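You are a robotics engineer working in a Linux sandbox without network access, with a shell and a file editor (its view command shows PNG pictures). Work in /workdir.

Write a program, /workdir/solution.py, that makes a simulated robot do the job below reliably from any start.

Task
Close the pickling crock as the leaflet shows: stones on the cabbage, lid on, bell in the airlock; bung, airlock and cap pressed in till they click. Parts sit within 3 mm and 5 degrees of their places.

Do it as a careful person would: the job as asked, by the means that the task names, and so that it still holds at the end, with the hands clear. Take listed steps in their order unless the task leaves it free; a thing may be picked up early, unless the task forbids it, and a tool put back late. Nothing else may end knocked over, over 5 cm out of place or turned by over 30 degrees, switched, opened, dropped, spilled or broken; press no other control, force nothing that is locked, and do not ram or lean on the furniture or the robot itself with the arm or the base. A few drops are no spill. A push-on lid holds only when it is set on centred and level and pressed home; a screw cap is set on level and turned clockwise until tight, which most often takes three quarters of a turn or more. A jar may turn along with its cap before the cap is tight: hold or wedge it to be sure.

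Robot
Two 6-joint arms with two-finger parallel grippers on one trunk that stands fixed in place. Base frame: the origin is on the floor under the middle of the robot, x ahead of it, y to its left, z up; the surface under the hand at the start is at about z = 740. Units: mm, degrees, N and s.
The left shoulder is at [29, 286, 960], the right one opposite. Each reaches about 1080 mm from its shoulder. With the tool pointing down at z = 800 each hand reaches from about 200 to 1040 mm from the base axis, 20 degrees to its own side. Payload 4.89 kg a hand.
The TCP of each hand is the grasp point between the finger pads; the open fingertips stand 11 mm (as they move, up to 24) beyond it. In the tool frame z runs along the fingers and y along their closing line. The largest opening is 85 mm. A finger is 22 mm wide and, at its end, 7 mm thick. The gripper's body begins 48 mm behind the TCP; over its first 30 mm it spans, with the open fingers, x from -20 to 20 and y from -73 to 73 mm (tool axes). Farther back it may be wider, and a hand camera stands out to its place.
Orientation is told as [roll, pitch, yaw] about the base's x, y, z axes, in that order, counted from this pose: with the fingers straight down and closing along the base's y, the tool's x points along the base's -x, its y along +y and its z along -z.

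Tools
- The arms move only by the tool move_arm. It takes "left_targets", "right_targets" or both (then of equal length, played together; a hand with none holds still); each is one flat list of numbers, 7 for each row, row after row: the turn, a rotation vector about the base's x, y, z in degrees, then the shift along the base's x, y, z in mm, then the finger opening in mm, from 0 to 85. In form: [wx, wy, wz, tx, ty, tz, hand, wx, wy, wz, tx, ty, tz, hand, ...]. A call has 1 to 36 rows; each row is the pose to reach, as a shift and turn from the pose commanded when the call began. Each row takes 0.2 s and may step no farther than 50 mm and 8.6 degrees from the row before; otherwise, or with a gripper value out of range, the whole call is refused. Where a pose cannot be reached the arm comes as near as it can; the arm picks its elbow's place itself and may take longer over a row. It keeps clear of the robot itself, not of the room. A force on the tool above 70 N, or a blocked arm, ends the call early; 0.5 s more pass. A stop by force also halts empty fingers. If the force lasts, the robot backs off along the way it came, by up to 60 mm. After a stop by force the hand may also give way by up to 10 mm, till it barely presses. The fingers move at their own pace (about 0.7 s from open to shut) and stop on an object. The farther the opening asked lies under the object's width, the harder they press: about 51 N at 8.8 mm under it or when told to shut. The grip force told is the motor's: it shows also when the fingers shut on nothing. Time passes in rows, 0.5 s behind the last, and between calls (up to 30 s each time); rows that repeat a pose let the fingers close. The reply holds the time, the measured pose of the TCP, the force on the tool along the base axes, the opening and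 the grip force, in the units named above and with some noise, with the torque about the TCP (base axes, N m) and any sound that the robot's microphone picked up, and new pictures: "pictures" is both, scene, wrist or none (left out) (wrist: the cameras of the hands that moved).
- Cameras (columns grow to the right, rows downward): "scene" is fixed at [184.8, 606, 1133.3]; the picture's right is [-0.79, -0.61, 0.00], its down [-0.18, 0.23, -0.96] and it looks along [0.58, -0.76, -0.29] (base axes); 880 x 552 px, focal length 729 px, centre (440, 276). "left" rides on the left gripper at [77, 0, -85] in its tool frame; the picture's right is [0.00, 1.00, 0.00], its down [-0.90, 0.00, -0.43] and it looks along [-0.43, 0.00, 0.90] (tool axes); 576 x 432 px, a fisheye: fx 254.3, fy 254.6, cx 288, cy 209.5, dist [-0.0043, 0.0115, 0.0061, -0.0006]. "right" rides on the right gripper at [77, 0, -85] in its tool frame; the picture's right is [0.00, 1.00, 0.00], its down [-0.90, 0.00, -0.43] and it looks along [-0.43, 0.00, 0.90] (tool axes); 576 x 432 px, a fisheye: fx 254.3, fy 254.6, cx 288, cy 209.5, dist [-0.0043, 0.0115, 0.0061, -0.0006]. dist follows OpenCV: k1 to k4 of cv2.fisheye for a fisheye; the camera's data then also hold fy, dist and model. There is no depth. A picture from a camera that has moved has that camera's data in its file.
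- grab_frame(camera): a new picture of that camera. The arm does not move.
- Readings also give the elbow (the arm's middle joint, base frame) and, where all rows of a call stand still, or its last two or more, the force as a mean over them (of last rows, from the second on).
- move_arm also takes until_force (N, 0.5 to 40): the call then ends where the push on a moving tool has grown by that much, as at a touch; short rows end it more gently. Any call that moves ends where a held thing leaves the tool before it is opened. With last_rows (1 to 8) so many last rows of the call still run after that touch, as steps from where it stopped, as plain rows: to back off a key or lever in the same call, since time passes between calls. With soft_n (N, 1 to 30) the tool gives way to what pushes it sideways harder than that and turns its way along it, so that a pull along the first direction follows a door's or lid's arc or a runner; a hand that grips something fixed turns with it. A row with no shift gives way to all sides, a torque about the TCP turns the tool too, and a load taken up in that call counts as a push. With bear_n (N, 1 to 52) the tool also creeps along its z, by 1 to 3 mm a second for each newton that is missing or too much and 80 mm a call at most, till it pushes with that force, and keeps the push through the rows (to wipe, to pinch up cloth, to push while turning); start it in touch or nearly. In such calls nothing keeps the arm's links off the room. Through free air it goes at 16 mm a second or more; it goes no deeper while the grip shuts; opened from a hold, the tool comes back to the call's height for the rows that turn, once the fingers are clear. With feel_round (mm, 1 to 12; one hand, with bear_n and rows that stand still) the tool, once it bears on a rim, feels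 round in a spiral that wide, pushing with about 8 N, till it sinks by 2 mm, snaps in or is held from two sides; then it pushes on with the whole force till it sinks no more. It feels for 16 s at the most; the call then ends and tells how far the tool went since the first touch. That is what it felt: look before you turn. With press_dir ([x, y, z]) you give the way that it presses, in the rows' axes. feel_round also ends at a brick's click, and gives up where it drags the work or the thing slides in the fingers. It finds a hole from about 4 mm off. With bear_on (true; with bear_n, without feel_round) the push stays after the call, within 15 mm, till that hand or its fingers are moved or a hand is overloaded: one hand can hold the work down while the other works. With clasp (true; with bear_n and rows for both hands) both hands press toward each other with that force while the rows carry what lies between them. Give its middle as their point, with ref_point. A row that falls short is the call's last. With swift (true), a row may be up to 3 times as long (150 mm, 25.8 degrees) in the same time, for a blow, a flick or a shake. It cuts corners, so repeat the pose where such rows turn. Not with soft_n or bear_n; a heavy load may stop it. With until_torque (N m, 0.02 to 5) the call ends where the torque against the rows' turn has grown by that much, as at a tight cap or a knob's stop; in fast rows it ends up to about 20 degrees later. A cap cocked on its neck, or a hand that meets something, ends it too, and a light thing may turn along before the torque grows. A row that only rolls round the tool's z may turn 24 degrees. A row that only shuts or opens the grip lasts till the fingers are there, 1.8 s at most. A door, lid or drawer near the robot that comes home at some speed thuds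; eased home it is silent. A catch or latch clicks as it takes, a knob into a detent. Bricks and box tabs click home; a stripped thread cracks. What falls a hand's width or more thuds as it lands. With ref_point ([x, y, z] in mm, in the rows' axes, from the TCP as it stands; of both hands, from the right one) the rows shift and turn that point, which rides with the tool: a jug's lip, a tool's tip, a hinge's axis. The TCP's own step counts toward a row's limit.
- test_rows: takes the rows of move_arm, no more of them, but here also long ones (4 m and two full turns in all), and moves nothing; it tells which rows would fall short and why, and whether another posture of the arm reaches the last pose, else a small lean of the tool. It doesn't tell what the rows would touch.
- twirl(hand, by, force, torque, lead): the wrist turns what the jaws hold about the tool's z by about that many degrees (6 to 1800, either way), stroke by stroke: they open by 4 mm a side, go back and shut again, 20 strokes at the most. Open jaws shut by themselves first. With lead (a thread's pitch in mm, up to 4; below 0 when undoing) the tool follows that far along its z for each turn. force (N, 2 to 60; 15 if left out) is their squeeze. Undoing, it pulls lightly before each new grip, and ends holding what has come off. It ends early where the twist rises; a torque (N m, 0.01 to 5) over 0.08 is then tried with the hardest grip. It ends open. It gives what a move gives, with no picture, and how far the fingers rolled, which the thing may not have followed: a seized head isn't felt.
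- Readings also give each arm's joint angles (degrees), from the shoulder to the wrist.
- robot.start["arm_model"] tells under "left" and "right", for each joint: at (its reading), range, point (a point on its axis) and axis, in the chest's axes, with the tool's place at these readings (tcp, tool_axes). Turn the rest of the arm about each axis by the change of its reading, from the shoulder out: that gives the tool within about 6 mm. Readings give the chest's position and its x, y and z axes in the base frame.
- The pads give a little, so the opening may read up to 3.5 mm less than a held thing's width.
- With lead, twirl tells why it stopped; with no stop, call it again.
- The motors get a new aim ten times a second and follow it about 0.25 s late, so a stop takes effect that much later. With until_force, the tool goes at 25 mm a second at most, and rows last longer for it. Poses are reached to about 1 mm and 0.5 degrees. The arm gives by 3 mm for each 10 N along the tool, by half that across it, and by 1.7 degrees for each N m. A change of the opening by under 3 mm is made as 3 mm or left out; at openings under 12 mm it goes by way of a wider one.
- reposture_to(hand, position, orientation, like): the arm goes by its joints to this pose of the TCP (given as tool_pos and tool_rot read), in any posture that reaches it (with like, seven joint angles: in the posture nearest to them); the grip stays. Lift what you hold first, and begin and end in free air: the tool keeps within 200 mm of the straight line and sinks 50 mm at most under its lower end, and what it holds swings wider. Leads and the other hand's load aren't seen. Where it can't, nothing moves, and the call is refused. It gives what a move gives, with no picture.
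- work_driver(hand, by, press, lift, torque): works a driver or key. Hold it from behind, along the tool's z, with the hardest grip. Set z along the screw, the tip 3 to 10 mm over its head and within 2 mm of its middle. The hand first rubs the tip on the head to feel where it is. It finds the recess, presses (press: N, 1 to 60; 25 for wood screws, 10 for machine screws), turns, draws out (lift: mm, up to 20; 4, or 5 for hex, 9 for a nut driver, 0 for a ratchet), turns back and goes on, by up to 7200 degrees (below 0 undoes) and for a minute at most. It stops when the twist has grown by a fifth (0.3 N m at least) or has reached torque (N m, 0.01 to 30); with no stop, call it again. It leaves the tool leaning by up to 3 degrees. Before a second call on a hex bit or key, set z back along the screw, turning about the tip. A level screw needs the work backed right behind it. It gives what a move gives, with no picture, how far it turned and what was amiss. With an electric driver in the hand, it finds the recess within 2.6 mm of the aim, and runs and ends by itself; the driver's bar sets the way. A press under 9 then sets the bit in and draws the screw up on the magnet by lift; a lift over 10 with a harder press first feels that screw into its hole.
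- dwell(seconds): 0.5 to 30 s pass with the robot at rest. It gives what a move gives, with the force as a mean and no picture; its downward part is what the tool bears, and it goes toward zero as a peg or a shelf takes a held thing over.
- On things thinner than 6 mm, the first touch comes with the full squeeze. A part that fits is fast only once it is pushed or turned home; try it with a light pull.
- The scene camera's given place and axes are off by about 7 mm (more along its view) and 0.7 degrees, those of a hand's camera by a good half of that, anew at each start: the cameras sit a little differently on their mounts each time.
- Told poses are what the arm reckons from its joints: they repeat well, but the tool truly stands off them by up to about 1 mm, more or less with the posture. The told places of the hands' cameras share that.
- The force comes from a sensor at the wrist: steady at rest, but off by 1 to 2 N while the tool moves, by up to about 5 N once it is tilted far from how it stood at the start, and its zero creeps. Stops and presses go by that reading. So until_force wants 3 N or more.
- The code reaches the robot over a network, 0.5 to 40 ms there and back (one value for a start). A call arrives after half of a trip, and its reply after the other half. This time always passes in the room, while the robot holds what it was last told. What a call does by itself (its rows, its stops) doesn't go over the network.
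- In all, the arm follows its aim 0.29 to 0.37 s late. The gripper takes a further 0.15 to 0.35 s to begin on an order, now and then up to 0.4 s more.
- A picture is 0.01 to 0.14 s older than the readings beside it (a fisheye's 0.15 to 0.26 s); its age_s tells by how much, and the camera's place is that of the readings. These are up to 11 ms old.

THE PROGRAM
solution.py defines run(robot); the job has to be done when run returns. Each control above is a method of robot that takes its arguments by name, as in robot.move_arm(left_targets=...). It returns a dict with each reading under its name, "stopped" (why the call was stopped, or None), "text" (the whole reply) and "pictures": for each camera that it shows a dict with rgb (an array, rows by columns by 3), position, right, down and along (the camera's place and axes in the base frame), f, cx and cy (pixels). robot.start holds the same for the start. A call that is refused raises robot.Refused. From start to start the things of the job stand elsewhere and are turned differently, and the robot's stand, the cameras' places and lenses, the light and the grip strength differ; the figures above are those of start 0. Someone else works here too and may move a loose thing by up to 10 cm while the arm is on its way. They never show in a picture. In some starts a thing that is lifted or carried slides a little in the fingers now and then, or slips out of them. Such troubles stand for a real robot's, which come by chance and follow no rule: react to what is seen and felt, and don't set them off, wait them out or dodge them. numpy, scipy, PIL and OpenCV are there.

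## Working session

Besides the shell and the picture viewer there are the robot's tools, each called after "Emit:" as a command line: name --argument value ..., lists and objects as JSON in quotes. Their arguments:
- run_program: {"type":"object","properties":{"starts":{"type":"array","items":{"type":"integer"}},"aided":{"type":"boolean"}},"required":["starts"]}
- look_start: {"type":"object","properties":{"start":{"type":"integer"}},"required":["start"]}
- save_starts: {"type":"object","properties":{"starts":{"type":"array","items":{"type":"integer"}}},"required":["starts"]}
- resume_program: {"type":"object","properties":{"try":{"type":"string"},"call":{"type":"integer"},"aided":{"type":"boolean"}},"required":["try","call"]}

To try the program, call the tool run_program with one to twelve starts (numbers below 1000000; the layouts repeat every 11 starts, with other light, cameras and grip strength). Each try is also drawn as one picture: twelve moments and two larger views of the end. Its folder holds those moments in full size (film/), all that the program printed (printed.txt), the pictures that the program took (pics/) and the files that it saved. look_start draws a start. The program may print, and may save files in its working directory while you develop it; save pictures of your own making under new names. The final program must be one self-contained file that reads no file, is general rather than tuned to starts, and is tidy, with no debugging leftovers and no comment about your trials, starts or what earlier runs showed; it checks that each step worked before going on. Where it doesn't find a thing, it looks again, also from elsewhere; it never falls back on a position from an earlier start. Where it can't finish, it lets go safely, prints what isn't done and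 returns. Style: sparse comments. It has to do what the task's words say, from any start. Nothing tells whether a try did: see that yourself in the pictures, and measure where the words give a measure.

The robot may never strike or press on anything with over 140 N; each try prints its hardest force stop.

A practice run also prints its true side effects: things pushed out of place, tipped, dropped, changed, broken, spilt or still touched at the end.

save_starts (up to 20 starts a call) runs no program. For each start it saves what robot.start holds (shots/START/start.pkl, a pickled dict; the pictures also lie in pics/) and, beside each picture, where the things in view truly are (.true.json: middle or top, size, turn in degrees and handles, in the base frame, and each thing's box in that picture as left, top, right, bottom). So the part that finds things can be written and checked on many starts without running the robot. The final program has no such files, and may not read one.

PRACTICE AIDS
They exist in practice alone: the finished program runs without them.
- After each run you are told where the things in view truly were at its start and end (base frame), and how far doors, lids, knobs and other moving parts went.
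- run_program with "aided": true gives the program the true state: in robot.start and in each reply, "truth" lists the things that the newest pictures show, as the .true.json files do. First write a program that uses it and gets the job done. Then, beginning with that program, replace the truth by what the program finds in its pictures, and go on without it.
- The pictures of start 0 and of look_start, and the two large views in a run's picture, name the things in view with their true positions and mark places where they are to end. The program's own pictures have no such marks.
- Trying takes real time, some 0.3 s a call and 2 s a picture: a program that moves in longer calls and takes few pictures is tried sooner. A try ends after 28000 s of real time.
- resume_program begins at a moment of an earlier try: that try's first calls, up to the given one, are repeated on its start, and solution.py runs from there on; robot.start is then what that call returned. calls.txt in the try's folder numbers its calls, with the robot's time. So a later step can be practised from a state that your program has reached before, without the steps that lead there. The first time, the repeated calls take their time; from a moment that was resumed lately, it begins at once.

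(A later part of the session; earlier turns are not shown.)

View /workdir/runs/036_start206/film.png

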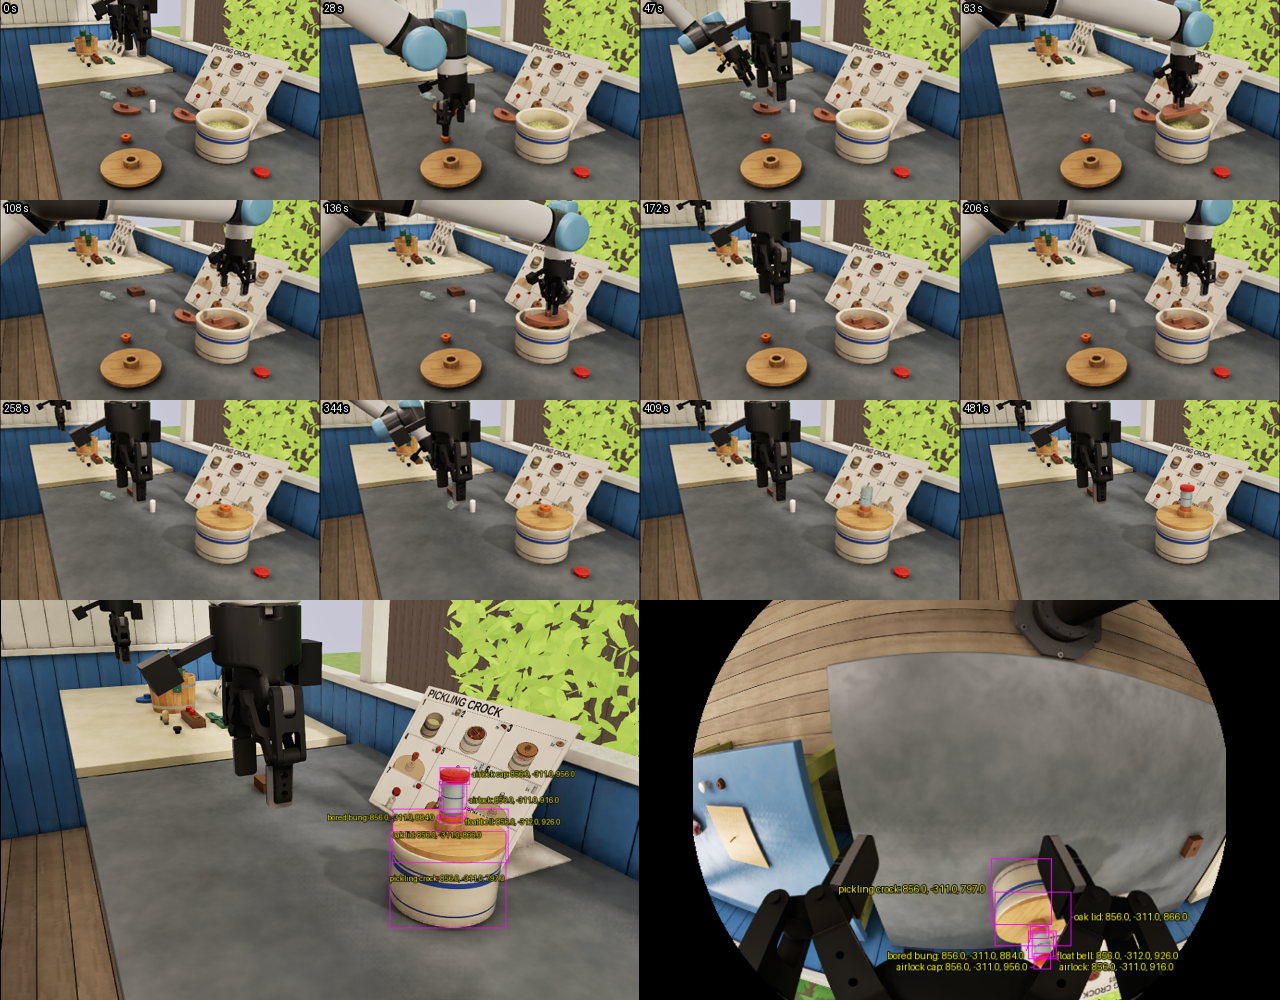

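```bash
cd /workdir && md5sum solution.py final_c45b.py && python3 -m py_compile solution.py && echo compiled && wc -l solution.py && grep -n -E "truth|open\(|pickle|imwrite|np\.save|np\.load" solution.py | head
```

```text
c45b11d443fb0bc70fc5fc7a125a53d6  solution.py
c45b11d443fb0bc70fc5fc7a125a53d6  final_c45b.py
compiled
1644 solution.py
```

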